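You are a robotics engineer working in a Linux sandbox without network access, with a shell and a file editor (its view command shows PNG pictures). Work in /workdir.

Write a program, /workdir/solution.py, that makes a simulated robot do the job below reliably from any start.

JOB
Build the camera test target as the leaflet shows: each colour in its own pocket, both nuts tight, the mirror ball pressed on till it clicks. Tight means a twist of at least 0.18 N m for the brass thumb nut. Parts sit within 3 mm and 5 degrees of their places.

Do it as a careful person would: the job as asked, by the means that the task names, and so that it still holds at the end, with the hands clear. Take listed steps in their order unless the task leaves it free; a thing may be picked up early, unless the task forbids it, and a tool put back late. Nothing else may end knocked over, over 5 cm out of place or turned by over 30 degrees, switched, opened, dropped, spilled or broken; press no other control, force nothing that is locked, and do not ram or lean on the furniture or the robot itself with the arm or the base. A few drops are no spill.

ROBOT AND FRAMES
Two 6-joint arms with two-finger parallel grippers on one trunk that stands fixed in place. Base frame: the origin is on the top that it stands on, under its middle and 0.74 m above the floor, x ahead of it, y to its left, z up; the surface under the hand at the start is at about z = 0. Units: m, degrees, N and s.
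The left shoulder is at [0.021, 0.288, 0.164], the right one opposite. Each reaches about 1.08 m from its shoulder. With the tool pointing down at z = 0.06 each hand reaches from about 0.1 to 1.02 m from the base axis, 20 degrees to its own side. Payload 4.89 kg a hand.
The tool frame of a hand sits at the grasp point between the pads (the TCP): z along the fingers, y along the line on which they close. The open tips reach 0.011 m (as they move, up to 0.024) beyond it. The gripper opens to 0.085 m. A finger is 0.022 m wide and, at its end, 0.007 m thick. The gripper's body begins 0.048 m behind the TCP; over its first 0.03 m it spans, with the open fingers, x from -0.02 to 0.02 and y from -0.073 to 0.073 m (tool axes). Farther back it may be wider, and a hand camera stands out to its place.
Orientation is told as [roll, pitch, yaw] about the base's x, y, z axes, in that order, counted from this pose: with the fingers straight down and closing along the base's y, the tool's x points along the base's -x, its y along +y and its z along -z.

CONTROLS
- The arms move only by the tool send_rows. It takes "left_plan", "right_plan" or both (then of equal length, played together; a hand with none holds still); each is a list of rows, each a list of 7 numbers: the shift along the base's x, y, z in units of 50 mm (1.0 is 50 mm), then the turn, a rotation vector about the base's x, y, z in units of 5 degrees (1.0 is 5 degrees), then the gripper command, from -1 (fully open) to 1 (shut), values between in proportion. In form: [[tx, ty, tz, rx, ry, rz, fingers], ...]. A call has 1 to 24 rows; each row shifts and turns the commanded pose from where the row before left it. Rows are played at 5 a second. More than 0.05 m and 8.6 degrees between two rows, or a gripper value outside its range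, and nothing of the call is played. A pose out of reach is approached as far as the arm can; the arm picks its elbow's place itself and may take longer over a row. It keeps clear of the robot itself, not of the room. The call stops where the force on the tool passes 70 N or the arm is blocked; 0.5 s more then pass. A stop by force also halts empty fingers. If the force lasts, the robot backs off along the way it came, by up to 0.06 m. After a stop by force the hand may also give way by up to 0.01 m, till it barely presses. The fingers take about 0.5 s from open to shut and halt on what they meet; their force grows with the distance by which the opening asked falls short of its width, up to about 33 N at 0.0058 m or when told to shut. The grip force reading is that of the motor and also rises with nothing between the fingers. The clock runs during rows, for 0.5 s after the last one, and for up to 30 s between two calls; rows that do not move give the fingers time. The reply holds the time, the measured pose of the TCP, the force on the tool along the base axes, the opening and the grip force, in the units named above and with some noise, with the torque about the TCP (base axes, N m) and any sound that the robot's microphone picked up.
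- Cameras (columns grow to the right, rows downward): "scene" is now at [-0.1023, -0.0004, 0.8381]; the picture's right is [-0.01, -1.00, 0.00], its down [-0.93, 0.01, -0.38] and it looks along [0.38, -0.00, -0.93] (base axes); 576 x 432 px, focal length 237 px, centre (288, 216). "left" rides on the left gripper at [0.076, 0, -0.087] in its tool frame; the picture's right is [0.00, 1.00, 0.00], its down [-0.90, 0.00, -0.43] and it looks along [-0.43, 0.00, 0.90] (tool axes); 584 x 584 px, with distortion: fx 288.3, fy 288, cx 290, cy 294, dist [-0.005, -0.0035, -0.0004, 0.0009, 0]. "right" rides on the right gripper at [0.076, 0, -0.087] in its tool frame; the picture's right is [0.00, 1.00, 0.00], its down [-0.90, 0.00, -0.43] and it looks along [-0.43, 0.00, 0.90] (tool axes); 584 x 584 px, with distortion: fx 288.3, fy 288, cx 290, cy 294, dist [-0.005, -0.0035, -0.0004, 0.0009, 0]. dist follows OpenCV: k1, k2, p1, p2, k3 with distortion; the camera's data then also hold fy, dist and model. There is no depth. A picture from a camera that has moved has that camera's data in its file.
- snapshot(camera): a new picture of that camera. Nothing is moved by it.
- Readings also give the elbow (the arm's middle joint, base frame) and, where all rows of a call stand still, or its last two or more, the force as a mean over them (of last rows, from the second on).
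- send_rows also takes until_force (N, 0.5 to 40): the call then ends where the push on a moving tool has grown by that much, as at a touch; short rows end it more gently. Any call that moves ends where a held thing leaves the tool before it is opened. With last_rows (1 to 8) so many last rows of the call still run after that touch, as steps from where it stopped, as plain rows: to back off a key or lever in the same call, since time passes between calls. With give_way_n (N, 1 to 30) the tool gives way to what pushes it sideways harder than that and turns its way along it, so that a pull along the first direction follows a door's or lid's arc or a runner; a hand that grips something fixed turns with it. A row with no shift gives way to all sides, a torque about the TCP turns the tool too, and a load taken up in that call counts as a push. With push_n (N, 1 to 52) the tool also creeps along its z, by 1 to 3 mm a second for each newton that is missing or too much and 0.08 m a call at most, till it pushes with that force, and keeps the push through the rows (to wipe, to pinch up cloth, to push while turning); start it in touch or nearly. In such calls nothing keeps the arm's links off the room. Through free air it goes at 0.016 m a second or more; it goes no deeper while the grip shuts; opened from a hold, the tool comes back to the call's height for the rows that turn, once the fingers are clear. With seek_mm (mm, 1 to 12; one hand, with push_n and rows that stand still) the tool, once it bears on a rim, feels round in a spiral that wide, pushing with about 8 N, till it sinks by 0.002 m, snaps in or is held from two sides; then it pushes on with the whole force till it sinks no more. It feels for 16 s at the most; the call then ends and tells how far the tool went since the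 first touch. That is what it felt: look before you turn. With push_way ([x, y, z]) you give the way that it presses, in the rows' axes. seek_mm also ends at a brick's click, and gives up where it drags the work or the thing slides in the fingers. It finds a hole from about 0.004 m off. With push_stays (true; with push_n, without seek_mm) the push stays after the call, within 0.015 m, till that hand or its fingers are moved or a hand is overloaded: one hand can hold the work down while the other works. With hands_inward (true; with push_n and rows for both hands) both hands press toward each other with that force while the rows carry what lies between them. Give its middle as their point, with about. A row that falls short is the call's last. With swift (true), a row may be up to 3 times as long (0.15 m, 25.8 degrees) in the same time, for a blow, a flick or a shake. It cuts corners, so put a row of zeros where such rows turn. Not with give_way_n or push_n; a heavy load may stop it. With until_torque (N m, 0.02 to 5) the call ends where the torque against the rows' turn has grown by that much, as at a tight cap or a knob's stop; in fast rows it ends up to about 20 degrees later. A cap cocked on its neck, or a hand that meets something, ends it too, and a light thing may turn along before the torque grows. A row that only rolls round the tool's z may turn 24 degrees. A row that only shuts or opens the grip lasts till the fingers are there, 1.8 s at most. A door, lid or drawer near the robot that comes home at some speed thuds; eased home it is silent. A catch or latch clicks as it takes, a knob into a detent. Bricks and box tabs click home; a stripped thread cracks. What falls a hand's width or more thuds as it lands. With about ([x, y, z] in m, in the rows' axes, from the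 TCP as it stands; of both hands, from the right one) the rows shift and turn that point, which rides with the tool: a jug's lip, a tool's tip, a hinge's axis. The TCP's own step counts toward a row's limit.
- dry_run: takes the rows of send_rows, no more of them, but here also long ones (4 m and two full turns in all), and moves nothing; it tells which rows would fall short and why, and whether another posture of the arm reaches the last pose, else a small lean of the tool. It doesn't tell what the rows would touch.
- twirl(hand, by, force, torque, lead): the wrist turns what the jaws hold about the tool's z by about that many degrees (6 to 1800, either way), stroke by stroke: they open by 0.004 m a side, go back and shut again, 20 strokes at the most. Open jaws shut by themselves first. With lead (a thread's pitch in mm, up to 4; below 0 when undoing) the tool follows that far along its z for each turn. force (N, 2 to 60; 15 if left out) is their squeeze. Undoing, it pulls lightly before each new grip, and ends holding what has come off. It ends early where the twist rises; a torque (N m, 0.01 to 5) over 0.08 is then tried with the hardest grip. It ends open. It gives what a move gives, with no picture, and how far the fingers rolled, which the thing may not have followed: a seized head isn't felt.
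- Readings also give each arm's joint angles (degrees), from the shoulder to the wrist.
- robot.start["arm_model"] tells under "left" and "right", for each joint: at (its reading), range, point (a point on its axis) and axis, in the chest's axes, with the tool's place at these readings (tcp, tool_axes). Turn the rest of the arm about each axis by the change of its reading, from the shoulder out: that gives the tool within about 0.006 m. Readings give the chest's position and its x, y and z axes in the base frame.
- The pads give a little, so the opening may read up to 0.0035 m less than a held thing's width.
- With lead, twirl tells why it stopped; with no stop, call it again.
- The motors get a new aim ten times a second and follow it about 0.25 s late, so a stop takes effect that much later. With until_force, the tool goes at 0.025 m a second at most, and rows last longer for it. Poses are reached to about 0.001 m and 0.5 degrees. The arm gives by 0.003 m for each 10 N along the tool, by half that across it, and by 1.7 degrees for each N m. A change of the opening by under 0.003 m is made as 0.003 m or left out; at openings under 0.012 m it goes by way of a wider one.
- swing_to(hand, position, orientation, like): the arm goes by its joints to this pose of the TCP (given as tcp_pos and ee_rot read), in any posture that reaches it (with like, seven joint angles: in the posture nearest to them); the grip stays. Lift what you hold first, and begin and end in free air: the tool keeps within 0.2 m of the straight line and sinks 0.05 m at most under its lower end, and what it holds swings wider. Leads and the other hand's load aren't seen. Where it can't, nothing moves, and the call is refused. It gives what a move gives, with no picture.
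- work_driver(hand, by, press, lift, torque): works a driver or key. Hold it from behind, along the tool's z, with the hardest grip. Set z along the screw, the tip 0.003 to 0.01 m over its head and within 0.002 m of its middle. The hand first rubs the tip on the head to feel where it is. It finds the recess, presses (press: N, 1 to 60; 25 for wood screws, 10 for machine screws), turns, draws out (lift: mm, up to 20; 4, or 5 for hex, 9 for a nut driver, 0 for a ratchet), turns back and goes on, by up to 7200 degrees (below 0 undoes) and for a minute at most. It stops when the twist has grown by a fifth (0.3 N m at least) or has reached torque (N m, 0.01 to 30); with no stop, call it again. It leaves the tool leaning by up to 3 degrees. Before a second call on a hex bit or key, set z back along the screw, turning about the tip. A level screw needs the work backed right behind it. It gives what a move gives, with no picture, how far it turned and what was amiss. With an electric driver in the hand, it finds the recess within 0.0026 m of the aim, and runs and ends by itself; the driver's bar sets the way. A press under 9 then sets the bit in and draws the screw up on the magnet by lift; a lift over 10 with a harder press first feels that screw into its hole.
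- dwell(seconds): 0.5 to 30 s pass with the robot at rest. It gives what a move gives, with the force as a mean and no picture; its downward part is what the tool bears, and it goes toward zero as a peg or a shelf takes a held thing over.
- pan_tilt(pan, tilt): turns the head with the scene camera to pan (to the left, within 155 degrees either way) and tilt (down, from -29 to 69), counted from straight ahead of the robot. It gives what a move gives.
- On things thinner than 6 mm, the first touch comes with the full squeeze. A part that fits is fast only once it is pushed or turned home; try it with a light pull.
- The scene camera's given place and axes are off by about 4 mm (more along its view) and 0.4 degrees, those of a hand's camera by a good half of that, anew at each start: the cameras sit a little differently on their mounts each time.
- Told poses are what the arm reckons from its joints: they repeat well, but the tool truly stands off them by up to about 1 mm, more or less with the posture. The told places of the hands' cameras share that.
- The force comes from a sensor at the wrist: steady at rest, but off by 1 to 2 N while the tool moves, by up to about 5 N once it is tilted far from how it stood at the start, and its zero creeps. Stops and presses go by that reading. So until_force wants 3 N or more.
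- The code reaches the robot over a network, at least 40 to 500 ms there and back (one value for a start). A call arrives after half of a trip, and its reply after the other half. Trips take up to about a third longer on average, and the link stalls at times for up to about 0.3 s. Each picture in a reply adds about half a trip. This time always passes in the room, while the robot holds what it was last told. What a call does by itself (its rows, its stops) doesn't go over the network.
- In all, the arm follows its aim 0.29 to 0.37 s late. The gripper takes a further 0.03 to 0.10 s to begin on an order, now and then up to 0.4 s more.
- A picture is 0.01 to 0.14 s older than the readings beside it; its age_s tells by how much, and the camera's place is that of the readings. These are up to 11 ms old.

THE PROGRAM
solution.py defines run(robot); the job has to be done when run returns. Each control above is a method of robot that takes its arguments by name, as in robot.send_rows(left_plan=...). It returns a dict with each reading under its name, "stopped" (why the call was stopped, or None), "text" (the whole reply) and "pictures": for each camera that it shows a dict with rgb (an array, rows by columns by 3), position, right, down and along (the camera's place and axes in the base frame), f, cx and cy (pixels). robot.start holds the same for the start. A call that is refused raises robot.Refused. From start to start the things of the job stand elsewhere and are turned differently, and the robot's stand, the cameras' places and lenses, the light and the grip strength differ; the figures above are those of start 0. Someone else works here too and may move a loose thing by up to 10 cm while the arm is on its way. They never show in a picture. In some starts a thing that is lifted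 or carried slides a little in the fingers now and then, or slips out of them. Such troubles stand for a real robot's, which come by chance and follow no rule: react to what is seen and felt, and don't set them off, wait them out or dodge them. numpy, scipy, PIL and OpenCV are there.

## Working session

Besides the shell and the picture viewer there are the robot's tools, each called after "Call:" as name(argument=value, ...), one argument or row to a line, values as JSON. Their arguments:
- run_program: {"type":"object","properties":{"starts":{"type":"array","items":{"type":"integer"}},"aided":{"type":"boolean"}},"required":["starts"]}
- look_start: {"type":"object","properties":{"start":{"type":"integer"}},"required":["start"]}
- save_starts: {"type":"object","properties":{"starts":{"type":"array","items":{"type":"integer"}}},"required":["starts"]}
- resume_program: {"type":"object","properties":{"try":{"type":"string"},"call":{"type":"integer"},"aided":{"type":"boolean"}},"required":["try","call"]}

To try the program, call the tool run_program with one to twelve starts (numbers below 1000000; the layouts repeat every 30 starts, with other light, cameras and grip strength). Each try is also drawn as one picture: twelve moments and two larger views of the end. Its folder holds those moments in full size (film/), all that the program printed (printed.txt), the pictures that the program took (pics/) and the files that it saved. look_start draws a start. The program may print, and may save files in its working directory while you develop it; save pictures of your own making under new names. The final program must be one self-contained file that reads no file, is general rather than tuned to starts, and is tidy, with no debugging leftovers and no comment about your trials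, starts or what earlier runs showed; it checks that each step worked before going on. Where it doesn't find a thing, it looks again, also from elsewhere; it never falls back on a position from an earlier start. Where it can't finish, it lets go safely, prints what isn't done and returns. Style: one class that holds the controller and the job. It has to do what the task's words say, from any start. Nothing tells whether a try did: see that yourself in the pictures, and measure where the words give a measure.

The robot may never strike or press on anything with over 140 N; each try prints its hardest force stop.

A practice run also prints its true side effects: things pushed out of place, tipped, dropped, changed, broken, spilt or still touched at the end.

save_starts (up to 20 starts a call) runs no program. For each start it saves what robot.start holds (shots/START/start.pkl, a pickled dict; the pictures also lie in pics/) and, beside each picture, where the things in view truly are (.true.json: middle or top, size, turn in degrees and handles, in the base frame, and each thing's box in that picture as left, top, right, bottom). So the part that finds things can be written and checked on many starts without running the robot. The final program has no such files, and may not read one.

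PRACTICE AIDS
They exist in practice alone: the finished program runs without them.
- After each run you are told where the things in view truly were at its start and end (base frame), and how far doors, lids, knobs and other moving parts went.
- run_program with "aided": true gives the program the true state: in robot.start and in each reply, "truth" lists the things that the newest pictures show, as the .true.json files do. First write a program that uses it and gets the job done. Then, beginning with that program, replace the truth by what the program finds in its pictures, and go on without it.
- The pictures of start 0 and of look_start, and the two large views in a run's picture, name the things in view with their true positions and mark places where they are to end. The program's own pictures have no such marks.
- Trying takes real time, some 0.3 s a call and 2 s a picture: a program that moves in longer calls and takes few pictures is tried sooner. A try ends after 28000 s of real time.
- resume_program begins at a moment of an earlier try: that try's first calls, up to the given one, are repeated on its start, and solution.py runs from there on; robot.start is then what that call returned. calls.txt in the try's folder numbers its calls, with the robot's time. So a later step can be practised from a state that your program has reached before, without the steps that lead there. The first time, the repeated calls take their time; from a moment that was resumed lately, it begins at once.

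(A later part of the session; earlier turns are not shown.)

```bash
cd /workdir && cat src/build.py src/dev.py && cat src/p0_head.py src/p0b_parts.py
```

```text
import glob,sys
s=''.join(open(f).read() for f in sorted(glob.glob('/workdir/src/p*.py')))
if 'final' not in sys.argv: s+=open('/workdir/src/dev.py').read()
for a in sys.argv[1:]:
    if a.endswith('.py'): s+=open(a).read()
open('/workdir/solution.py','w').write(s); compile(s,'s','exec')


import pickle, traceback, builtins
np.set_printoptions(precision=2, suppress=True, linewidth=200)
LOG = open('log.txt', 'w')
def log(*w): builtins.print(*w, file=LOG, flush=True)
def print(*w):
    log('>>', *w); (w[0].startswith(('Stopped', 'The', 'CRASH')) and builtins.print(' '.join(map(str, w))[:90]))
class Tap:
    def __init__(s, r): s.r = r; s.start = r.start; s.Refused = r.Refused; s.last = None; s.n = 0
    def __getattr__(s, n):
        def f(**k):
            s.n += 1
            o = getattr(s.r, n)(**k)
            if n == 'snapshot': s.last = o
            t = o['text']
            if 'heard' in t: log('      HEARD', s.n, [l for l in t.split('\n') if 'heard' in l])
            if o.get('stopped') and 'changed by as much' not in o['stopped']: log('      STOP', s.n, o['stopped'][:110])
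            if 'seek_mm' in k: log('      SEEK', [l for l in t.split('\n') if 'went' in l])
            return o
        return f
def rel(a, b):
    d = inverse(a) @ b; return np.r_[d[:3, 3] * 1e3, np.degrees(cv2.Rodrigues(d[:3, :3])[0].ravel())]
def xyz(p): return np.r_[p[:3, 3] * 1e3, heading(p), tilt(p)]
class Dev(TargetBuilder):
    V = []
    EXTRA = False
    def note(s, *w):
        if w[0] == 'spot': w = (*w[:-1], xyz(w[-1]), 'az %.0f' % np.degrees(np.arctan2(w[-1][1, 2], w[-1][0, 2])), s.truth(s.cur, w[1] / 1e3))
        if w[0] in ('closed', 'lifted'):
            if not (s.EXTRA and s.robot.start.get('truth')): return
            s.look(s.working); w = (' ', w[0], xyz(tool_frame(s.measured(s.working)) @ s.held.place), s.truth(s.held.name))
        log(f"   [{s.robot.n} {s.reading['time_s']:.0f}s v{len(s.V)-1}]", *w)
    def look(s, hand):
        v = super().look(hand); o = s.robot.last; p = dict(o['pictures'][hand]); rgb = p.pop('rgb'); n = f'v{len(s.V):02d}'
        cv2.imwrite(n + '.png', rgb[:, :, ::-1])
        s.V.append(dict(name=n, hand=hand, pic=p, truth=o.get('truth'), pose=s.measured(hand), gap=s.gap(hand), call=s.robot.n, corr=s.correction[hand].copy(),
            base=None if s.base is None else s.base.copy(), seated=set(s.seated), mob=s.mask_on_base, places=dict(s.places), white=dict(s.white), held=None if s.held is None else dict(vars(s.held)),
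            state={k: pickle.loads(pickle.dumps(x)) for k, x in vars(s).items() if k in ('aim', 'opening', 'mount', 'correction', 'calibrated', 'seated', 'mask_on_base', 'white', 'base', 'places', 'homes', 'rear', 'working', 'held', 'turns', 'unloaded', 'spoilt', 'chance')}))
        return v
    def search(s, h, n, y): s.cur = n; return super().search(h, n, y)
    def truth(s, name, near=None):
        k = {'nut': 'nut', 'ball': 'ball', 'mask': 'window'}.get(kind_of(name), name)
        T = [t for t in s.robot.last.get('truth') or [] if k in t['name']]
        if len(T) > 1: T = [min(T, key=lambda t: np.linalg.norm(t['centre'][:2] - (s.aim[s.working] if near is None else near)[:2]))]
        return ' '.join('T(%d %d f%d y%d t%d)' % (round(t['centre'][0] * 1e3), round(t['centre'][1] * 1e3), round(t['foot_top_z'][0] * 1e3), t['yaw'], t['tilt']) for t in T)
    def calibrate(s, h):
        super().calibrate(h); s.note('cal', h, rel(np.eye(4), s.correction[h]), xyz(s.base))
    def note_parts(s, v, a, k):
        super().note_parts(v, a, k); s.note('found', {n.split()[0]: xyz(p).round().astype(int).tolist()[:4] for n, p in s.places.items() if kind_of(n) == k})
    def pick(s, h, n):
        r = super().pick(h, n); s.note('picked', r, n, h, xyz(s.held.source), 'pose', s.held.pose[4:], s.gap(h)); return r
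    def follow_held(s, v):
        a = s.held.place; v0 = SimpleNamespace(**vars(v)); v0.free = v.free.copy()
        try: super().follow_held(v)
        finally: s.note('  held', rel(a, s.held.place), 'r%.2f' % s.rating([v0], s.held.kind, v.tool @ s.held.place), xyz(v.tool @ s.held.place), s.truth(s.held.name)); s.hv = v; s.b0 = s.base
    def line_up(s, h, n):
        g = super().line_up(h, n); s.note('  base', rel(s.b0, s.base), '%.2f %.2f' % s.agreement(s.hv, 'base', s.base), 'goal', g[3:]); s.goal = g; return g
    def above_seat(s, h, n):
        z = super().above_seat(h, n)
        if getattr(s, 'zn', 0) != s.robot.n: s.note('  above %.1f' % (z * 1e3), 'err', (s.measured(h) - s.goal) * [1e3, 1e3, 1e3, 1, 1, 1], 'F', s.reading[h + '_contact_force']); s.zn = s.robot.n
        return z
    def work_nut(s, n, t):
        r = super().work_nut(n, t); s.note('worked', n, t, r, 'turns %.2f' % s.turns[n], 'grip', s.gf); return r
    def regrip_nut(s, h, *a):
        r = super().regrip_nut(h, *a); s.gf = s.reading[h + '_gripper_force']; return r
    gf = 0
    def locate(s, *a, **k):
        s.lastfit = super().locate(*a, **k); s.lastkind = a[1]; return s.lastfit
    def sits(s, n, v):
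        r = super().sits(n, v); p = s.lastfit
        s.note('  sits', n, r, rel(s.seat(n), p), 'r%.2f' % s.rating(v, s.lastkind, p), s.truth(n))
        return r
def run(robot):
    j = Dev(Tap(robot))
    try: j.build()
    except Exception: log(traceback.format_exc()); print('CRASH')
    pickle.dump(Dev.V, open('views.pkl', 'wb'))
"""Builds the camera test target: six colour blocks, the window mask, two thumb nuts and the mirror ball.

A hand's pose is [x, y, z, roll, pitch, yaw] in m and degrees. A part's place is a 4 x 4 frame at the
middle of its foot. The base's own x runs along its long side and its y toward the stars.
"""
import itertools
import re
from types import SimpleNamespace

import cv2
import numpy as np
from scipy.optimize import least_squares, linear_sum_assignment
from scipy.spatial.transform import Rotation

SIDE = {"left": 1, "right": -1}
OTHER = {"left": "right", "right": "left"}
FINGERS_DOWN = np.diag([-1.0, 1.0, -1.0])
OPEN = 0.085
YAW_RANGE = {"left": (-165, 95), "right": (-95, 165)}
ARM_AXIS = {"left": (0.06, 0.42), "right": (0.06, -0.42)}
LEAN_RANGE = (-35, 62)
GIVE = 0.0003  # m for each N along the tool
WRIST = (0, 0, -0.242)
CLEAR_RAY = np.array([-0.096, 0.0, 0.995])

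PLATE_TOP = 0.017
POCKETS = {
    "blue block": (0.056, 0.004, 0.010), "green block": (0.0, 0.004, 0.010), "red block": (-0.056, 0.004, 0.010),
    "yellow block": (0.056, -0.052, 0.010), "grey block": (0.0, -0.052, 0.010), "white block": (-0.056, -0.052, 0.010),
}
STUDS = {"first nut": (-0.104, -0.024, 0.038), "second nut": (0.104, -0.024, 0.038)}
SEATS = {**POCKETS, "mask": (0.0, -0.024, 0.028), **STUDS, "ball": (0.0, 0.066, 0.028)}
COLOURS = {  # red, green and blue, as shares of the star labels' white
    "blue block": (0.23, 0.31, 0.76), "green block": (0.21, 0.64, 0.30), "red block": (0.84, 0.22, 0.20),
    "yellow block": (1.15, 0.97, 0.15), "grey block": (0.58, 0.58, 0.59), "white block": (1.16, 1.16, 1.16),
    **{name: (0.75, 0.56, 0.16) for name in STUDS},
}
PITCH = 0.001
FREE_TURNS = 5.3  # till a nut nearly bears on the mask
MOST_TURNS = 7
TWISTS = (0, 0.09, 0.2, 0.38)  # N m, given to both nuts by turns
TIGHT = 0.24  # N m; enough if the pads slip before the last twist is reached
NUDGES = [(0, 0), (0, 0), (0.0015, 0), (-0.0015, 0), (0, 0.0015), (0, -0.0015)]
BLOCK_ROUNDING = 0.0017
NUT_RADIUS = 0.0123
BALL_RADIUS = 0.020
BALL_HEIGHT = 0.042
STEM_RADIUS = 0.011


def frame(position=(0, 0, 0), turn=(0, 0, 0)):
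    """The frame with this origin and this rotation vector (radians)."""
    result = np.eye(4)
    result[:3, :3] = cv2.Rodrigues(np.array(turn, float))[0]
    result[:3, 3] = position
    return result


def tool_frame(pose):
    result = frame(pose[:3])
    result[:3, :3] = Rotation.from_euler("xyz", pose[3:], degrees=True).as_matrix() @ FINGERS_DOWN
    return result


def carried(place, points):
    """Points given in the frame `place`, told in the frame that it stands in."""
    return np.asarray(points, float) @ place[:3, :3].T + place[:3, 3]


def inverse(place):
    return np.linalg.inv(place)


def wrap(angle, period=360):
    return (angle + period / 2) % period - period / 2


def heading(place):
    return np.degrees(np.arctan2(place[1, 0], place[0, 0]))


def tilt(place):
    return np.degrees(np.arccos(np.clip(place[2, 2], -1, 1)))


def apart(first, second):
    return np.linalg.norm(first[:2, 3] - second[:2, 3])


def raised(pose, by):
    return pose + [0, 0, by, 0, 0, 0]


def corners(box):
    return np.array(list(itertools.product(*box)))


def gripper_boxes(opening):
    """Boxes in the tool frame round the fingers, their links and the palm, then the body, camera and wrist."""
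    half = opening / 2
    tip = fingertip_reach(opening)
    boxes = []
    for side in (-1, 1):
        for thick, inner, outer, back, front in (
                (0.011, half, half + 0.008, tip - 0.038, tip),
                (0.012, half, half + 0.017, tip - 0.050, tip - 0.021),
                (0.018, half, min(half + 0.032, 0.073), -0.06, tip - 0.040),
                (0.020, min(half, 0.02), 0.066, -0.07, tip - 0.056)):
            boxes.append([(-thick, thick), sorted((side * inner, side * outer)), (back, front)])
    boxes += [[(-0.02, 0.02), (-0.073, 0.073), (-0.078, -0.048)], [(-0.04, 0.04), (-0.05, 0.05), (-0.16, -0.07)],
              [(0.04, 0.10), (-0.03, 0.03), (-0.12, -0.07)], [(-0.06, 0.06), (-0.06, 0.06), (-0.31, -0.16)]]
    return np.array(boxes)


# An outline is an array of edge points, a row each: position, direction along the edge, the side from
# which it shows (zero: from all sides), and 1 for fine detail that only a close fit may use.

def rim(points, outward, shows=0):
    along = np.c_[-outward[:, 1], outward[:, 0], np.zeros(len(points))]
    return np.c_[points, along, shows * outward, np.zeros(len(points))]


def rectangle(middle, width, depth, spacing, shows=0):
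    sides = []
    for outward, reach, length in (((1, 0, 0), width, depth), ((-1, 0, 0), width, depth),
                                   ((0, 1, 0), depth, width), ((0, -1, 0), depth, width)):
        along = np.linspace(0.003 - length / 2, length / 2 - 0.003, int(length / spacing))[:, None]
        points = np.add(middle, np.multiply(outward, reach / 2)) + along * [outward[1], outward[0], 0]
        sides.append(rim(points, np.tile(outward, (len(points), 1)), shows))
    return np.vstack(sides)


def circle(middle, radius, count, shows=0):
    angles = np.arange(count) * 2 * np.pi / count
    outward = np.c_[np.cos(angles), np.sin(angles), np.zeros(count)]
    return rim(np.add(middle, radius * outward), outward, shows)


def star(middle):
    rays = np.vstack([circle(middle, radius, 36) for radius in (0.015, 0.019)])
    rays[:, 3:6] = np.c_[rays[:, 4], -rays[:, 3], rays[:, 5]]
    rays[:, 9] = 1
    return np.vstack([rays, rectangle(middle, 0.046, 0.046, 0.006)])


def placed_outline(place, outline):
    turned = outline[:, :9].reshape(-1, 3, 3) @ place[:3, :3].T
    turned[:, 0] += place[:3, 3]
    return np.c_[turned.reshape(-1, 9), outline[:, 9]]


def mask_outline():
    edges = []
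    for level, shows in ((0.004, -1), (0.0, 1)):
        edges.append(rectangle((0, 0, level), 0.232, 0.112, 0.006, shows))
        edges += [rectangle((x, y, level), 0.03, 0.03, 0.006, -shows)
                  for x in (-0.056, 0, 0.056) for y in (-0.028, 0.028)]
    return np.vstack(edges)


def block_outline(eye, creases=True):
    """The block's rounded edges as seen from `eye`; creases are those between two faces in view."""
    middle, half = np.array([0, 0, 0.009]), np.array([0.018, 0.018, 0.009]) - BLOCK_ROUNDING
    edges = []
    for along, signs in itertools.product(np.eye(3), itertools.product((-1, 1), repeat=2)):
        faces = np.eye(3)[along == 0] * np.array(signs)[:, None]
        axis = middle + half * faces.sum(0)
        seen = faces @ (eye - axis)
        crease = seen.min() > 0
        if seen.max() > 0 and (not crease or (creases and not along[2])):
            outward = faces.sum(0) if crease else np.abs(seen[::-1]) @ faces
            steps = np.arange(-half @ along + 0.0015, half @ along, 0.003)[:, None]
            points = axis + BLOCK_ROUNDING * outward / np.linalg.norm(outward) + steps * along
            edges.append(np.c_[points, np.tile([*along, 0, 0, 0, 0], (len(points), 1))])
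    return np.vstack(edges)


def sunk_block_outline(eye):
    outline = block_outline(eye)
    return outline[outline[:, 2] > 0.012]


def cylinder_outline(eye, radius, low, high, rims):
    """The flanks of an upright cylinder as seen from `eye`, and its rims at the given levels."""
    edges = [circle((0, 0, level), radius, int(3000 * radius), (eye[2] > level) != (level == high)) for level in rims]
    for side in (-1, 1):
        angle = np.arctan2(eye[1], eye[0]) + side * np.arccos(min(radius / np.hypot(*eye[:2]), 1))
        edges.append([[radius * np.cos(angle), radius * np.sin(angle), level, 0, 0, 1, 0, 0, 0, 0]
                      for level in np.arange(low + 0.0015, high - 0.001, 0.0015)])
    return np.vstack(edges)


def nut_outline(eye):
    """The knurled head, the hole and as much of the boss as the head leaves free, as seen from `eye`."""
    boss = cylinder_outline(eye, 0.007, 0, 0.006, (0,))
    if eye[2] > 0.006:
        crossing = boss[:, :2] + (eye[:2] - boss[:, :2]) * (0.006 - boss[:, 2:3]) / (eye[2] - boss[:, 2:3])
        boss = boss[np.linalg.norm(crossing, axis=1) > NUT_RADIUS + 0.001]
    hole = circle((0, 0, 0.016 * (eye[2] > 0.008)), 0.0032, 14)
    return np.vstack([cylinder_outline(eye, NUT_RADIUS, 0.0063, 0.0157, (0.0063, 0.0157)), hole, boss])


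def ball_outline(eye):
    """The outlines of sphere and stem as seen from `eye`, as far as neither hides the other."""
    toward = eye - [0, 0, BALL_HEIGHT]
    facing = frame((0, 0, BALL_HEIGHT), Rotation.align_vectors([toward], [[0, 0, 1]])[0].as_rotvec())
    ratio = BALL_RADIUS / np.linalg.norm(toward)
    sphere = placed_outline(facing, circle((0, 0, BALL_RADIUS * ratio), BALL_RADIUS * np.sqrt(1 - ratio ** 2), 48))
    stem = cylinder_outline(eye, STEM_RADIUS, 0, 0.02, (0,))
    if eye[2] < 0:
        crossings = [sphere[:, :2] + (eye[:2] - sphere[:, :2]) * (level - sphere[:, 2:3]) / (eye[2] - sphere[:, 2:3])
                     for level in (0, 0.007, 0.014, 0.021)]
        return np.vstack([sphere[np.linalg.norm(crossings, axis=2).min(0) > STEM_RADIUS], stem])
    rays = (eye - stem[:, :3]) / np.linalg.norm(eye - stem[:, :3], axis=1, keepdims=True)
    return np.vstack([sphere, stem[np.linalg.norm(np.cross(toward, rays), axis=1) > BALL_RADIUS + 0.0015]])


def lattice(width, depth, levels, spacing):
    xs, ys = (np.linspace(-length / 2, length / 2, int(length / spacing) + 2) for length in (width, depth))
    return corners([xs, ys, levels])


def rings(*sections):
    """Points on circles about the z axis, each given by its level and radius."""
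    return np.vstack([circle((0, 0, level), radius, 4 + int(700 * radius))[:, :3] for level, radius in sections])


OUTLINES = {"ball": ball_outline, "nut": nut_outline, "block": block_outline, "sunk block": sunk_block_outline,
            "held block": lambda eye: block_outline(eye, creases=False)}

# outline: edges that are searched for, those at the height `face` first; period: turn after which it looks the same;
# feet: heights at which it may stand; plain: the least rating of a real one; body: points all over it;
# middle: its centre's height; radius: its reach round its axis; rights: the tilt from which it drops back upright;
# rests, props: tilts in which it can lie on the flat, or leaning on something;
# width, approach, release: openings; hold: where the tool's axis crosses its own; floor: the fingertips' height
# over its foot; leans: the tool's leans about the closing line, best first;
# lead: how far above its seat it first meets the base; play: how far above its seat it counts as home.
PARTS = {
    "base": SimpleNamespace(face=0, period=360, yaw_step=2, feet=(0,), plain=0.55),
    "pocket": SimpleNamespace(outline=rectangle((0, 0, 0.007), 0.038, 0.038, 0.004)),
    "block": SimpleNamespace(
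        outline=rectangle((0, 0, 0.018), 0.0355, 0.0355, 0.004),
        face=0.018, period=90, yaw_step=6, feet=(0.003, 0.010, 0.017, 0.027), plain=0.5,
        body=lattice(0.036, 0.036, (0, 0.009, 0.018), 0.008), middle=0.009, radius=0.026, rights=30, rests=(90,), props=(30,),
        width=0.036, approach=0.050, release=0.043, hold=0.015, floor=0.009, leans=(0, 10, 20, 28, 35, -15, -28, 42),
        lead=0.007, play=0.002),
    "mask": SimpleNamespace(
        outline=mask_outline(), face=0.004, period=180, yaw_step=2, feet=(0.002, 0.013, 0.026, 0.036), plain=0.55,
        body=np.vstack([lattice(0.232, 0.112, (0, 0.004), 0.014), lattice(0.046, 0.012, (0.012, 0.02), 0.007)]),
        middle=0.002, radius=0.13, rights=30, rests=(), props=(10,),
        width=0.012, approach=0.030, release=0.026, hold=0.013, floor=0.007, leans=(0, 10, -10, 20, -20, 30, -30),
        lead=0.013, play=0.003),
    "nut": SimpleNamespace(
        outline=np.vstack([circle((0, 0, 0.016), NUT_RADIUS, 32), circle((0, 0, 0.016), 0.0032, 12)]),
        face=0.016, period=0, yaw_step=1, feet=(-0.002, 0.004, 0.010, 0.017, 0.024, 0.032, 0.038), plain=0.34,
        body=rings((0, 0.007), (0.006, 0.0128), (0.016, 0.0128), (0.016, 0.005)),
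        middle=0.010, radius=0.013, rights=20, rests=(47, 90, 180), props=(),
        width=0.025, approach=0.040, release=0.034, hold=0.011, floor=0.004, leans=(25, 30, 35, 15, 0, -15, -28, 42),
        lead=0.003, play=0.0015),
    "ball": SimpleNamespace(
        outline=circle((0, 0, BALL_HEIGHT), BALL_RADIUS, 48),
        face=0, period=0, yaw_step=1, feet=np.arange(-0.028, 0.03, 0.008), plain=0.27,
        body=rings((0, 0.011), (0.012, 0.011), (0.026, 0.012), (0.034, 0.0183), (0.042, 0.02), (0.05, 0.0183),
                   (0.056, 0.012)),
        middle=BALL_HEIGHT, radius=0.02, rights=7, rests=(78, 112, 180), props=(50, 145),
        width=0.039, approach=0.060, release=0.055, hold=BALL_HEIGHT, floor=0.026, leans=(-10, -16, 0, -22, -28, -34),
        lead=0.009, play=0.005),
}


def kind_of(name):
    return name.split()[-1]


def middle_of(kind, place):
    return carried(place, (0, 0, PARTS[kind].middle))


def facing(place, yaw, period):
    """The same place, told with the one of its like sides in front that is nearest to `yaw`."""
    turn = yaw - heading(place)
    return place @ frame(turn=(0, 0, np.radians(turn - wrap(turn, period) if period else turn)))


def levelled(place):
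    return frame(place[:3, 3], (0, 0, np.radians(heading(place))))


def toppled(place):
    return tilt(place) > 25


def closing_yaw(kind, place):
    """A yaw at which the jaws meet the part square, and the turn after which they do so again (0: any)."""
    if toppled(place) and tilt(place) < 160 and kind != "mask":
        if kind == "block":
            side = place[:3, np.abs(place[2, :2]).argmin()]
            return np.degrees(np.arctan2(-side[0], side[1])), 180
        return np.degrees(np.arctan2(place[1, 2], place[0, 2])), 180
    return heading(place), PARTS[kind].period


def upright_lean(held):
    """The lean in which the hand holds the part upright that has this place in the tool frame."""
    return wrap(180 - np.degrees(np.arctan2(held[0, 2], held[2, 2])))


def laying(kind, upright):
    """For a part that the hand holds upright at this lean: the lean in which to set it down, and its tilt then."""
    part = PARTS[kind]
    ways = [(wrap(upright + sign * rest), rest) for rest in (0, *part.rests) for sign in (1, -1)]
    lean, rest = min(ways, key=lambda way: max(abs(way[0] - np.clip(way[0], *LEAN_RANGE)), part.rights))
    return np.clip(lean, *LEAN_RANGE), rest


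def pose_of(tool, near):
    """The hand's pose for a tool frame, its angles unwound to lie nearest to those of the pose `near`."""
    angles = Rotation.from_matrix(tool[:3, :3] @ FINGERS_DOWN).as_euler("xyz", degrees=True)
    return np.r_[tool[:3, 3], near[3:] + wrap(angles - near[3:])]


def angle_between(first, second):
    return np.degrees(np.arctan2(np.linalg.norm(np.cross(first, second)), np.dot(first, second)))


def fingertip_reach(opening):
    return np.interp(opening, [0.03, 0.05, 0.07, OPEN], [0.024, 0.0214, 0.0165, 0.011])


def grip_depth(room, lean):
    """How far the fingertips may pass a point that has so much room under it."""
    return (room - 0.009 * abs(np.sin(np.radians(lean)))) / np.cos(np.radians(lean))


def grip_pose(kind, place, yaw, lean):
    """The hand's pose, with this yaw and lean, whose jaws lie round the part at this place."""
    part = PARTS[kind]
    hold, tool = carried(place, (0, 0, part.hold)), tool_frame([0, 0, 0, 0, lean, yaw])
    depth = grip_depth(part.hold - part.floor, lean)
    if toppled(place):
        upright = min(abs(upright_lean(inverse(tool) @ place)), 45)
        depth = min(max(grip_depth(part.hold - part.floor, upright), 0.004),
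                    grip_depth(hold[2] - carried(place, part.body)[:, 2].min() - 0.0022, lean))
    return np.r_[hold + (depth - fingertip_reach(part.width)) * tool[:3, 2], 0, lean, yaw]
```

```bash
cd /workdir && cat src/p1_motion.py src/p2_sight.py
```

```text
class TargetBuilder:
    def __init__(self, robot):
        self.robot = robot
        self.reading = robot.start
        self.aim = {hand: np.r_[robot.start[hand + "_tcp_pos"], robot.start[hand + "_ee_rot"]] for hand in SIDE}
        self.opening = {hand: OPEN for hand in SIDE}
        self.mount = {hand: inverse(tool_frame(self.aim[hand])) @ self.camera_frame(robot.start["pictures"][hand])
                      for hand in SIDE}
        self.correction = {hand: np.eye(4) for hand in SIDE}
        self.calibrated = set()
        self.seated = set()
        self.mask_on_base = None
        self.white = {}
        self.base = None
        self.places = {}
        self.homes = {}
        self.rear = 0.385
        self.working = None
        self.held = None
        self.turns = {name: 0 for name in STUDS}
        self.unloaded = 0
        self.clicked = False
        self.spoilt = []
        self.chance = np.random.default_rng(0)

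    # ---------------------------------------------------------------- moving

    def measured(self, hand):
        pose = np.r_[self.reading[hand + "_tcp_pos"], self.reading[hand + "_ee_rot"]]
        pose[3:] = self.aim[hand][3:] + wrap(pose[3:] - self.aim[hand][3:])
        return pose

    def gap(self, hand):
        return self.reading[hand + "_finger_gap"]

    def load(self, hand):
        return -self.reading[hand + "_contact_force"][2]

    def path(self, hand, goals, step, turn):
        """Poses from the commanded one through the goals, at most `step` m and `turn` degrees apart."""
        poses = [self.aim[hand]]
        for goal in goals:
            start, change = poses[-1], goal - poses[-1]
            count = int(np.ceil(max(np.linalg.norm(change[:3]) / step, np.abs(change[3:]).sum() / turn, 1)))
            poses += [start + change * k / count for k in range(1, count + 1)]
        return np.array(poses)

    def rows(self, hand, poses):
        turns = Rotation.from_euler("xyz", poses[:, 3:], degrees=True)
        turns = (turns[1:] * turns[:-1].inv()).as_rotvec(degrees=True)
        fingers = np.full(len(turns), 1 - 2 * self.opening[hand] / OPEN)
        return np.c_[np.diff(poses[:, :3], axis=0) / 0.05, turns / 5, fingers].tolist()

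    def move(self, hand, *goals, opening=None, step=0.045, turn=8.0, rest=0, **options):
        """Leads the hand through the goals; returns why it stopped short, or None."""
        if opening is not None:
            self.opening[hand] = opening
        goals = list(goals or [self.aim[hand]])
        poses = self.path(hand, goals + goals[-1:] * rest, step, turn)
        for first in range(0, len(poses) - 1, 24):
            part = poses[first:first + 25]
            self.reading = self.robot.send_rows(**{hand + "_plan": self.rows(hand, part)}, **options)
            self.aim[hand] = part[-1]
            self.clicked |= re.search("heard.*(snap|click)", self.reading["text"]) is not None
            stopped = self.reading["stopped"] or ("out of reach" if "out of reach" in self.reading["text"] else None)
            if stopped:
                self.aim[hand] = self.measured(hand)
                return stopped
        error = self.measured(hand) - self.aim[hand]
        self.aim[hand] = self.aim[hand] + 0.35 * error
        return None

    def reachable(self, hand, *goals):
        paths = (self.path(hand, goals, 0.03 * 1.2 ** k, 6 * 1.2 ** k) for k in itertools.count())
        poses = next(poses for poses in paths if len(poses) <= 25)
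        return "every row is in reach" in self.robot.dry_run(**{hand + "_plan": self.rows(hand, poses)})["text"]

    def view_pose(self, hand, point, angles, distance):
        """The pose from which the hand's camera has the point in the part of its picture that is free of fingers."""
        axes = tool_frame(np.r_[0, 0, 0, angles])[:3, :3]
        return np.r_[point - axes @ (self.mount[hand][:3, 3] + distance * CLEAR_RAY), angles]

    def seat(self, name):
        """The part's place on the base; that of a nut sinks as it is turned."""
        x, y, z = SEATS[name]
        return self.base @ frame((x, y, z - PITCH * min(self.turns.get(name, 0), MOST_TURNS)))

    def known_places(self):
        return {**self.places, **{name: self.seat(name) for name in self.seated}}

    def obstacles(self, but=None):
        """Points on the base and on the parts, as far as they are known."""
        clouds = [np.empty((0, 3))]
        if self.base is not None:
            pins = [rings((0.027, 0.011 if name == "ball" else 0.006), (0.034, 0.003), (0.041, 0.003)) + [*SEATS[name][:2], 0]
                    for name in (*STUDS, "ball")]
            clouds.append(carried(self.base, np.vstack(pins + [lattice(0.236, 0.18, (PLATE_TOP - 0.003,), 0.014)])))
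        clouds += [carried(place, PARTS[kind_of(name)].body) for name, place in self.known_places().items() if name != but]
        return np.vstack(clouds)

    def rear_risk(self, pose, opening):
        """How far (mm) the hand or its load reaches into the room that the leaflet and the tub may take up."""
        points = np.vstack([corners(box) for box in gripper_boxes(opening)])
        if self.held is not None:
            points = np.vstack([points, carried(self.held.place, PARTS[self.held.kind].body[::5])])
        x, y, z = carried(tool_frame(pose), points).T
        leaflet = np.minimum.reduce([x - self.rear - 0.5 * z, 0.29 - z, 0.34 - np.abs(y)])
        tub = np.minimum.reduce([x - max(self.rear, 0.40), 0.10 - z, -0.16 - y])
        return 1000 * max(leaflet.max(), tub.max(), 0)

    def crowding(self, pose, opening, cloud):
        """How much (mm) the hand lacks of a safe distance from the points on its way down to the pose."""
        boxes = gripper_boxes(opening)
        points = np.vstack([carried(inverse(tool_frame(raised(pose, up))), cloud) for up in (0, 0.012, 0.03)])
        points = points[(points[:, 2] < 0.03) & (np.abs(points[:, :2]).max(1) < 0.11), None]
        outside = np.maximum(boxes[:, :, 0] - points, points - boxes[:, :, 1])
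        distance = np.linalg.norm(np.maximum(outside, 0), axis=2) + np.minimum(outside.max(2), 0)
        return 1000 * max(0.005 - distance.min(initial=1), 0)

    def strain(self, hand, pose):
        """How much (mm) the wrist lacks of the distance that it needs from the arm's own foot."""
        wrist = carried(tool_frame(pose), WRIST)
        return 1000 * max(0.265 - np.linalg.norm(wrist[:2] - ARM_AXIS[hand]), 0)

    def route(self, hand, goal, level):
        """Waypoints up to the level, across and down to the goal; by a bend toward the robot if that is safer."""
        start = self.aim[hand]
        high = max(level, start[2], goal[2])
        first, last = raised(start, high - start[2]), raised(goal, high - goal[2])
        routes = [[first, last, goal]]
        for x, up in ((0.28, 0.0), (0.22, 0.0), (0.28, 0.06), (0.34, 0.0)):
            middle = np.r_[x, np.clip((start[1] + goal[1]) / 2, -0.2, 0.2), high + up]
            routes.append([first, np.r_[middle, start[3:]], np.r_[middle, 0, 0, (start[5] + goal[5]) / 2],
                           np.r_[middle, goal[3:]], last, goal])
        risks = [round(max(self.rear_risk(pose, self.opening[hand]) for pose in self.path(hand, way, 0.05, 15)) / 5)
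                 for way in routes]
        for k in np.argsort(risks, kind="stable"):
            if self.reachable(hand, *routes[k]):
                return routes[k]
        return None

    def travel(self, hand, goal, level=0.14, opening=None):
        """Brings the hand to rest at the goal, with the other one out of the way."""
        self.work_with(hand)
        way = self.route(hand, goal, level)
        if way is None:
            raise RuntimeError("no way there is in reach")
        poses = self.path(hand, way, 0.045, 8)
        stopped = self.move(hand, *way, opening=opening, rest=3)
        if stopped:
            if "reach" in stopped:
                passed = np.linalg.norm((poses - self.aim[hand]) * [1, 1, 1, 0.005, 0.005, 0.005], axis=1).argmin()
                self.move(hand, *poses[passed::-1])
            raise RuntimeError(f"the hand stopped on its way ({stopped})")

    def park(self, hand):
        goal = np.array([0.34, 0.56 * SIDE[hand], 0.37, 0, 0, 0])
        self.move(hand, *(self.route(hand, goal, 0.37) or [raised(self.aim[hand], 0.1), goal]))

    def work_with(self, hand):
        if self.working not in (None, hand):
            self.park(self.working)
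        self.working = hand

    # ---------------------------------------------------------------- seeing

    @staticmethod
    def camera_frame(picture):
        left, _, right = np.linalg.svd(np.array([picture["right"], picture["down"], picture["along"]], float).T)
        place = frame(picture["position"])
        place[:3, :3] = left @ right
        return place

    def look(self, hand):
        """A picture from the hand's camera, with the pixels that the gripper hides struck out."""
        picture = self.robot.snapshot(camera=hand)["pictures"][hand]
        told = self.camera_frame(picture)
        view = SimpleNamespace(
            hand=hand, told=told, tool=told @ inverse(self.mount[hand]),
            image=cv2.GaussianBlur(picture["rgb"].astype(np.float32), (0, 0), 0.7),
            focal=np.array([picture["f"], picture.get("fy", picture["f"])]),
            centre=np.array([picture["cx"], picture["cy"]]), lens=picture.get("dist", [0.0] * 5),
            free=np.zeros(picture["rgb"].shape[:2], np.uint8))
        view.free[6:-6, 6:-6] = 1
        margin = 3 if hand in self.calibrated else 12
        for box in gripper_boxes(self.gap(hand))[:-3]:
            self.strike_out(view, carried(view.tool, corners(box)), margin)
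        return view

    def strike_out(self, view, points, margin):
        inside = carried(inverse(self.camera(view)), points)
        pixels = inside[:, :2] / np.maximum(inside[:, 2:], 0.005) * view.focal + view.centre
        hull = cv2.convexHull(np.round(pixels).astype(np.int32))
        cv2.fillConvexPoly(view.free, hull, 0)
        cv2.polylines(view.free, [hull], True, 0, 2 * margin)

    def camera(self, view):
        return view.told @ self.correction[view.hand]

    @staticmethod
    def project(view, camera, points):
        inside = (points - camera[:3, 3]) @ camera[:3, :3]
        depth = np.maximum(inside[..., 2], 1e-3)
        x, y = np.clip(inside[..., 0] / depth, -2, 2), np.clip(inside[..., 1] / depth, -2, 2)
        k1, k2, p1, p2, k3 = view.lens
        r2 = x * x + y * y
        gain = 1 + r2 * (k1 + r2 * (k2 + r2 * k3))
        bent = [x * gain + 2 * p1 * x * y + p2 * (r2 + 2 * x * x), y * gain + p1 * (r2 + 2 * y * y) + 2 * p2 * x * y]
        return np.stack(bent, -1) * view.focal + view.centre

    @staticmethod
    def sample(image, pixels, interpolation=cv2.INTER_LINEAR):
        maps = pixels.reshape(len(pixels), -1, 2).astype(np.float32)
        return cv2.remap(image, maps, None, interpolation).reshape(pixels.shape[:-1] + image.shape[2:])

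    def colour_at(self, view, points):
        """The median colour at those of the points that the view shows; None if it shows under half of them."""
        pixels = self.project(view, self.camera(view), points)
        shown = self.sample(view.free, pixels, cv2.INTER_NEAREST) > 0
        return np.median(self.sample(view.image, pixels)[shown], 0) if shown.mean() > 0.5 else None

    def visible_edges(self, view, camera, kind, place):
        """The outline's points that the view can show, in the part's frame, their pixels and picture normals."""
        eye = carried(inverse(place), camera[:3, 3])
        outline = OUTLINES[kind](eye) if kind in OUTLINES else self.outline(kind)
        outline = outline[((eye - outline[:, :3]) * outline[:, 6:9]).sum(1) >= 0]
        pixels = self.project(view, camera, carried(place, outline[:, :3]))
        along = self.project(view, camera, carried(place, outline[:, :3] + 1e-4 * outline[:, 3:6])) - pixels
        along /= np.linalg.norm(along, axis=1, keepdims=True) + 1e-12
        shown = self.sample(view.free, pixels, cv2.INTER_NEAREST) > 0
        return outline[shown], pixels[shown], np.c_[-along[:, 1], along[:, 0]][shown], shown.mean()

    def edge_offsets(self, view, pixels, normals, reach):
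        """How far along each normal the picture's edge lies, and how plain it is."""
        steps = np.arange(-reach - 2, reach + 2.01, 0.25)
        across = np.array([-1.5, 0, 1.5])[:, None] * np.c_[normals[:, 1], -normals[:, 0]][:, None, None]
        profile = self.sample(view.image, pixels[:, None, None] + steps[:, None, None] * normals[:, None, None] + across)
        profile = profile.mean(2)
        slope = np.linalg.norm(profile[:, 4:] - profile[:, :-4], axis=-1)
        steps = steps[2:-2]
        before, at, after = slope[:, :-2], slope[:, 1:-1], slope[:, 2:]
        merit = ((at >= before) & (at > after)) * np.sqrt(at) * np.exp(-0.5 * (steps[1:-1] / reach) ** 2)
        best = np.arange(len(pixels)), merit.argmax(1)
        shift = (before - after)[best] / (2 * (before - 2 * at + after)[best] - 1e-6)
        strength = at[best] * (merit[best] > 0)
        return steps[1:-1][best[1]] + 0.25 * np.clip(shift, -1, 1), strength ** 2 / (strength ** 2 + 36)

    def agreement(self, view, kind, place):
        """How well the picture's edges run along the outline (1 at best), and the share of it in view."""
        outline, pixels, normals, share = self.visible_edges(view, self.camera(view), kind, place)
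        if len(outline) < 6:
            return 0.0, 0.0
        offsets, plain = self.edge_offsets(view, pixels, normals, 1.5)
        tangents = np.c_[normals[:, 1], -normals[:, 0]]
        across, along = (((self.sample(view.image, pixels + way) - self.sample(view.image, pixels - way)) ** 2).sum(1)
                         for way in (normals, tangents))
        return float(np.mean((across - along) / (across + along + 60) * np.exp(-0.5 * (offsets / 1.2) ** 2))), share

    def fit(self, views, kind, place, spread, reaches=(4, 2.5, 1.5, 1.5), pivot=None, calibrate=False):
        """Moves the place till the part's outline lies on the pictures' edges.

        `spread` tells how far the place may be off along and about the axes of `pivot`. With `calibrate`
        the camera's seat on the hand is fitted as well, and each view may be off by a little.
        """
        pivot = place if pivot is None else pivot
        from_pivot = inverse(pivot) @ place
        hand = views[0].hand
        spread = np.r_[spread, [0.003, 0.003, 0.005] + [0.006] * 3 + [0.0001] * 3 * len(views) if calibrate else []]

        def unpack(scaled):
            x = scaled * spread
            cameras = [self.camera(view) for view in views]
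            if calibrate:
                seat = frame(x[6:9], x[9:12])
                cameras = [frame(shift) @ camera @ seat for shift, camera in zip(x[12:].reshape(-1, 3), cameras)]
            return pivot @ frame(x[:3], x[3:6]) @ from_pivot, cameras

        def errors(scaled, found, reach):
            where, cameras = unpack(scaled)
            misses = [((self.project(view, cameras[k], carried(where, points)) - pixels) * normals).sum(1) / reach * weight
                      for k, view, points, pixels, normals, weight in found]
            return np.concatenate(misses)

        scaled = np.zeros(len(spread))
        for reach in reaches:
            where, cameras = unpack(scaled)
            found = []
            for k, view in enumerate(views):
                outline, pixels, normals, _ = self.visible_edges(view, cameras[k], kind, where)
                used = (outline[:, 9] == 0) | (reach < 2)
                if used.any():
                    offsets, plain = self.edge_offsets(view, pixels[used], normals[used], reach)
                    found.append((k, view, outline[used, :3], pixels[used] + offsets[:, None] * normals[used],
                                  normals[used], plain))
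            if not found:
                break
            start, misses = scaled, errors(scaled, found, reach)
            slopes = np.array([errors(start + nudge, found, reach) - misses for nudge in 1e-3 * np.eye(len(start))]).T / 1e-3
            for _ in range(8):
                weights = 2 / (1 + ((misses + slopes @ (scaled - start)) / 0.3) ** 2)
                normal = slopes.T * weights
                scaled = np.linalg.solve(normal @ slopes + np.eye(len(start)), normal @ (slopes @ start - misses))
        if calibrate:
            x = scaled * spread
            self.correction[hand] = self.correction[hand] @ frame(x[6:9], x[9:12])
        return unpack(scaled)[0]

    def edge_field(self, views, grid, level):
        """Edge directions (as doubled angles) on a level plane, as all the views agree on them."""
        points = np.dstack([*grid, np.full(grid[0].shape, level)])
        total, count = 0, 0
        for view in views:
            pixels = self.project(view, self.camera(view), points)
            flat = self.sample(view.image, pixels)
            dx, dy = (cv2.Sobel(flat, cv2.CV_32F, *order, scale=0.25) for order in ((1, 0), (0, 1)))
            xx, yy, xy = (cv2.GaussianBlur((a * b).sum(2), (0, 0), 0.6) for a, b in ((dx, dx), (dy, dy), (dx, dy)))
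            shown = self.sample(view.free, pixels, cv2.INTER_NEAREST)
            total = total + np.dstack([xx - yy, 2 * xy]) * (shown / (xx + yy + 150))[..., None]
            count = count + shown
        return (total / np.maximum(count, 1)[..., None]).astype(np.float32)

    def candidates(self, views, kind, area, count):
        """The level places in the area (x from, x to, y from, y to) that the part's outline suits best."""
        part, cell = PARTS[kind], 0.0015
        outline = self.outline(kind)
        outline = outline[(outline[:, 2] >= part.face) | (kind == "base")]
        levels = np.round(outline[:, 2], 2)
        pad = int(np.hypot(outline[:, 0], outline[:, 1]).max() / cell) + 2
        xs, ys = (np.arange(low - pad * cell, high + pad * cell, cell) for low, high in (area[:2], area[2:]))
        best = np.zeros((len(ys) - 2 * pad, len(xs) - 2 * pad, 3), np.float32)
        for foot in part.feet:
            layers = [(layer, self.edge_field(views, np.meshgrid(xs, ys), foot + np.median(layer[:, 2])))
                      for layer in (outline[levels == level] for level in np.unique(levels))]
            for yaw in np.radians(np.arange(0, part.period or 1, part.yaw_step)):
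                score = 0
                for layer, field in layers:
                    turned = placed_outline(frame(turn=(0, 0, yaw)), layer)
                    column, row = (np.round(turned[:, :2] / cell).astype(int) + pad).T
                    doubled = 2 * np.arctan2(turned[:, 4], turned[:, 3])
                    pattern = np.zeros((2 * pad + 1, 2 * pad + 1, 2), np.float32)
                    np.add.at(pattern, (row, column), -np.c_[np.cos(doubled), np.sin(doubled)] / len(outline))
                    score = score + cv2.matchTemplate(field, pattern, cv2.TM_CCORR)
                better = score > best[..., 0]
                best[better] = np.c_[score[better], np.tile((foot, yaw), (better.sum(), 1))]
        places, score = [], best[..., 0].copy()
        while len(places) < count and score.max() > 0.15:
            row, column = np.unravel_index(score.argmax(), score.shape)
            places.append(frame((xs[column + pad], ys[row + pad], best[row, column, 1]), (0, 0, best[row, column, 2])))
            cv2.circle(score, (int(column), int(row)), 10, 0, -1)
        return places

    def sparkle(self, view, place):
        """How busy the picture is, in both directions, where the middle of the mirror ball would show."""
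        camera = self.camera(view)
        grid = np.stack(np.meshgrid(*[np.linspace(-0.012, 0.012, 13)] * 2), -1)
        points = carried(place, (0, 0, BALL_HEIGHT)) + grid @ camera[:3, :2].T
        patch = np.log(self.sample(view.image, self.project(view, camera, points)) + 20)
        busy = min(np.minimum(np.abs(np.diff(patch.mean(2), axis=axis)), 0.25).mean() for axis in (0, 1))
        return min(busy / 0.1, 1.0)

    def rating(self, views, kind, place):
        """The agreement over the views that show a fair share of the part."""
        scores, shares = np.array([self.agreement(view, kind, place) for view in views]).T
        shares = shares * (shares > 0.3)
        if kind == "ball":
            scores = scores * [self.sparkle(view, place) for view in views]
        return float(scores @ shares / max(shares.sum(), 0.3))

    def outline(self, kind):
        if kind != "base":
            return PARTS[kind].outline
        plate = rectangle((0, 0, PLATE_TOP), 0.236, 0.18, 0.006)
        edges = [star((x, 0.063, PLATE_TOP)) for x in (-0.062, 0.062)]
        if self.mask_on_base is not None:
            return np.vstack(edges + [plate[plate[:, 1] > 0.04], placed_outline(self.mask_on_base, PARTS["mask"].outline)])
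        return np.vstack(edges + [plate] + [rectangle((x, y, PLATE_TOP), 0.038, 0.038, 0.007)
                                            for name, (x, y, _) in POCKETS.items() if name not in self.seated])
```

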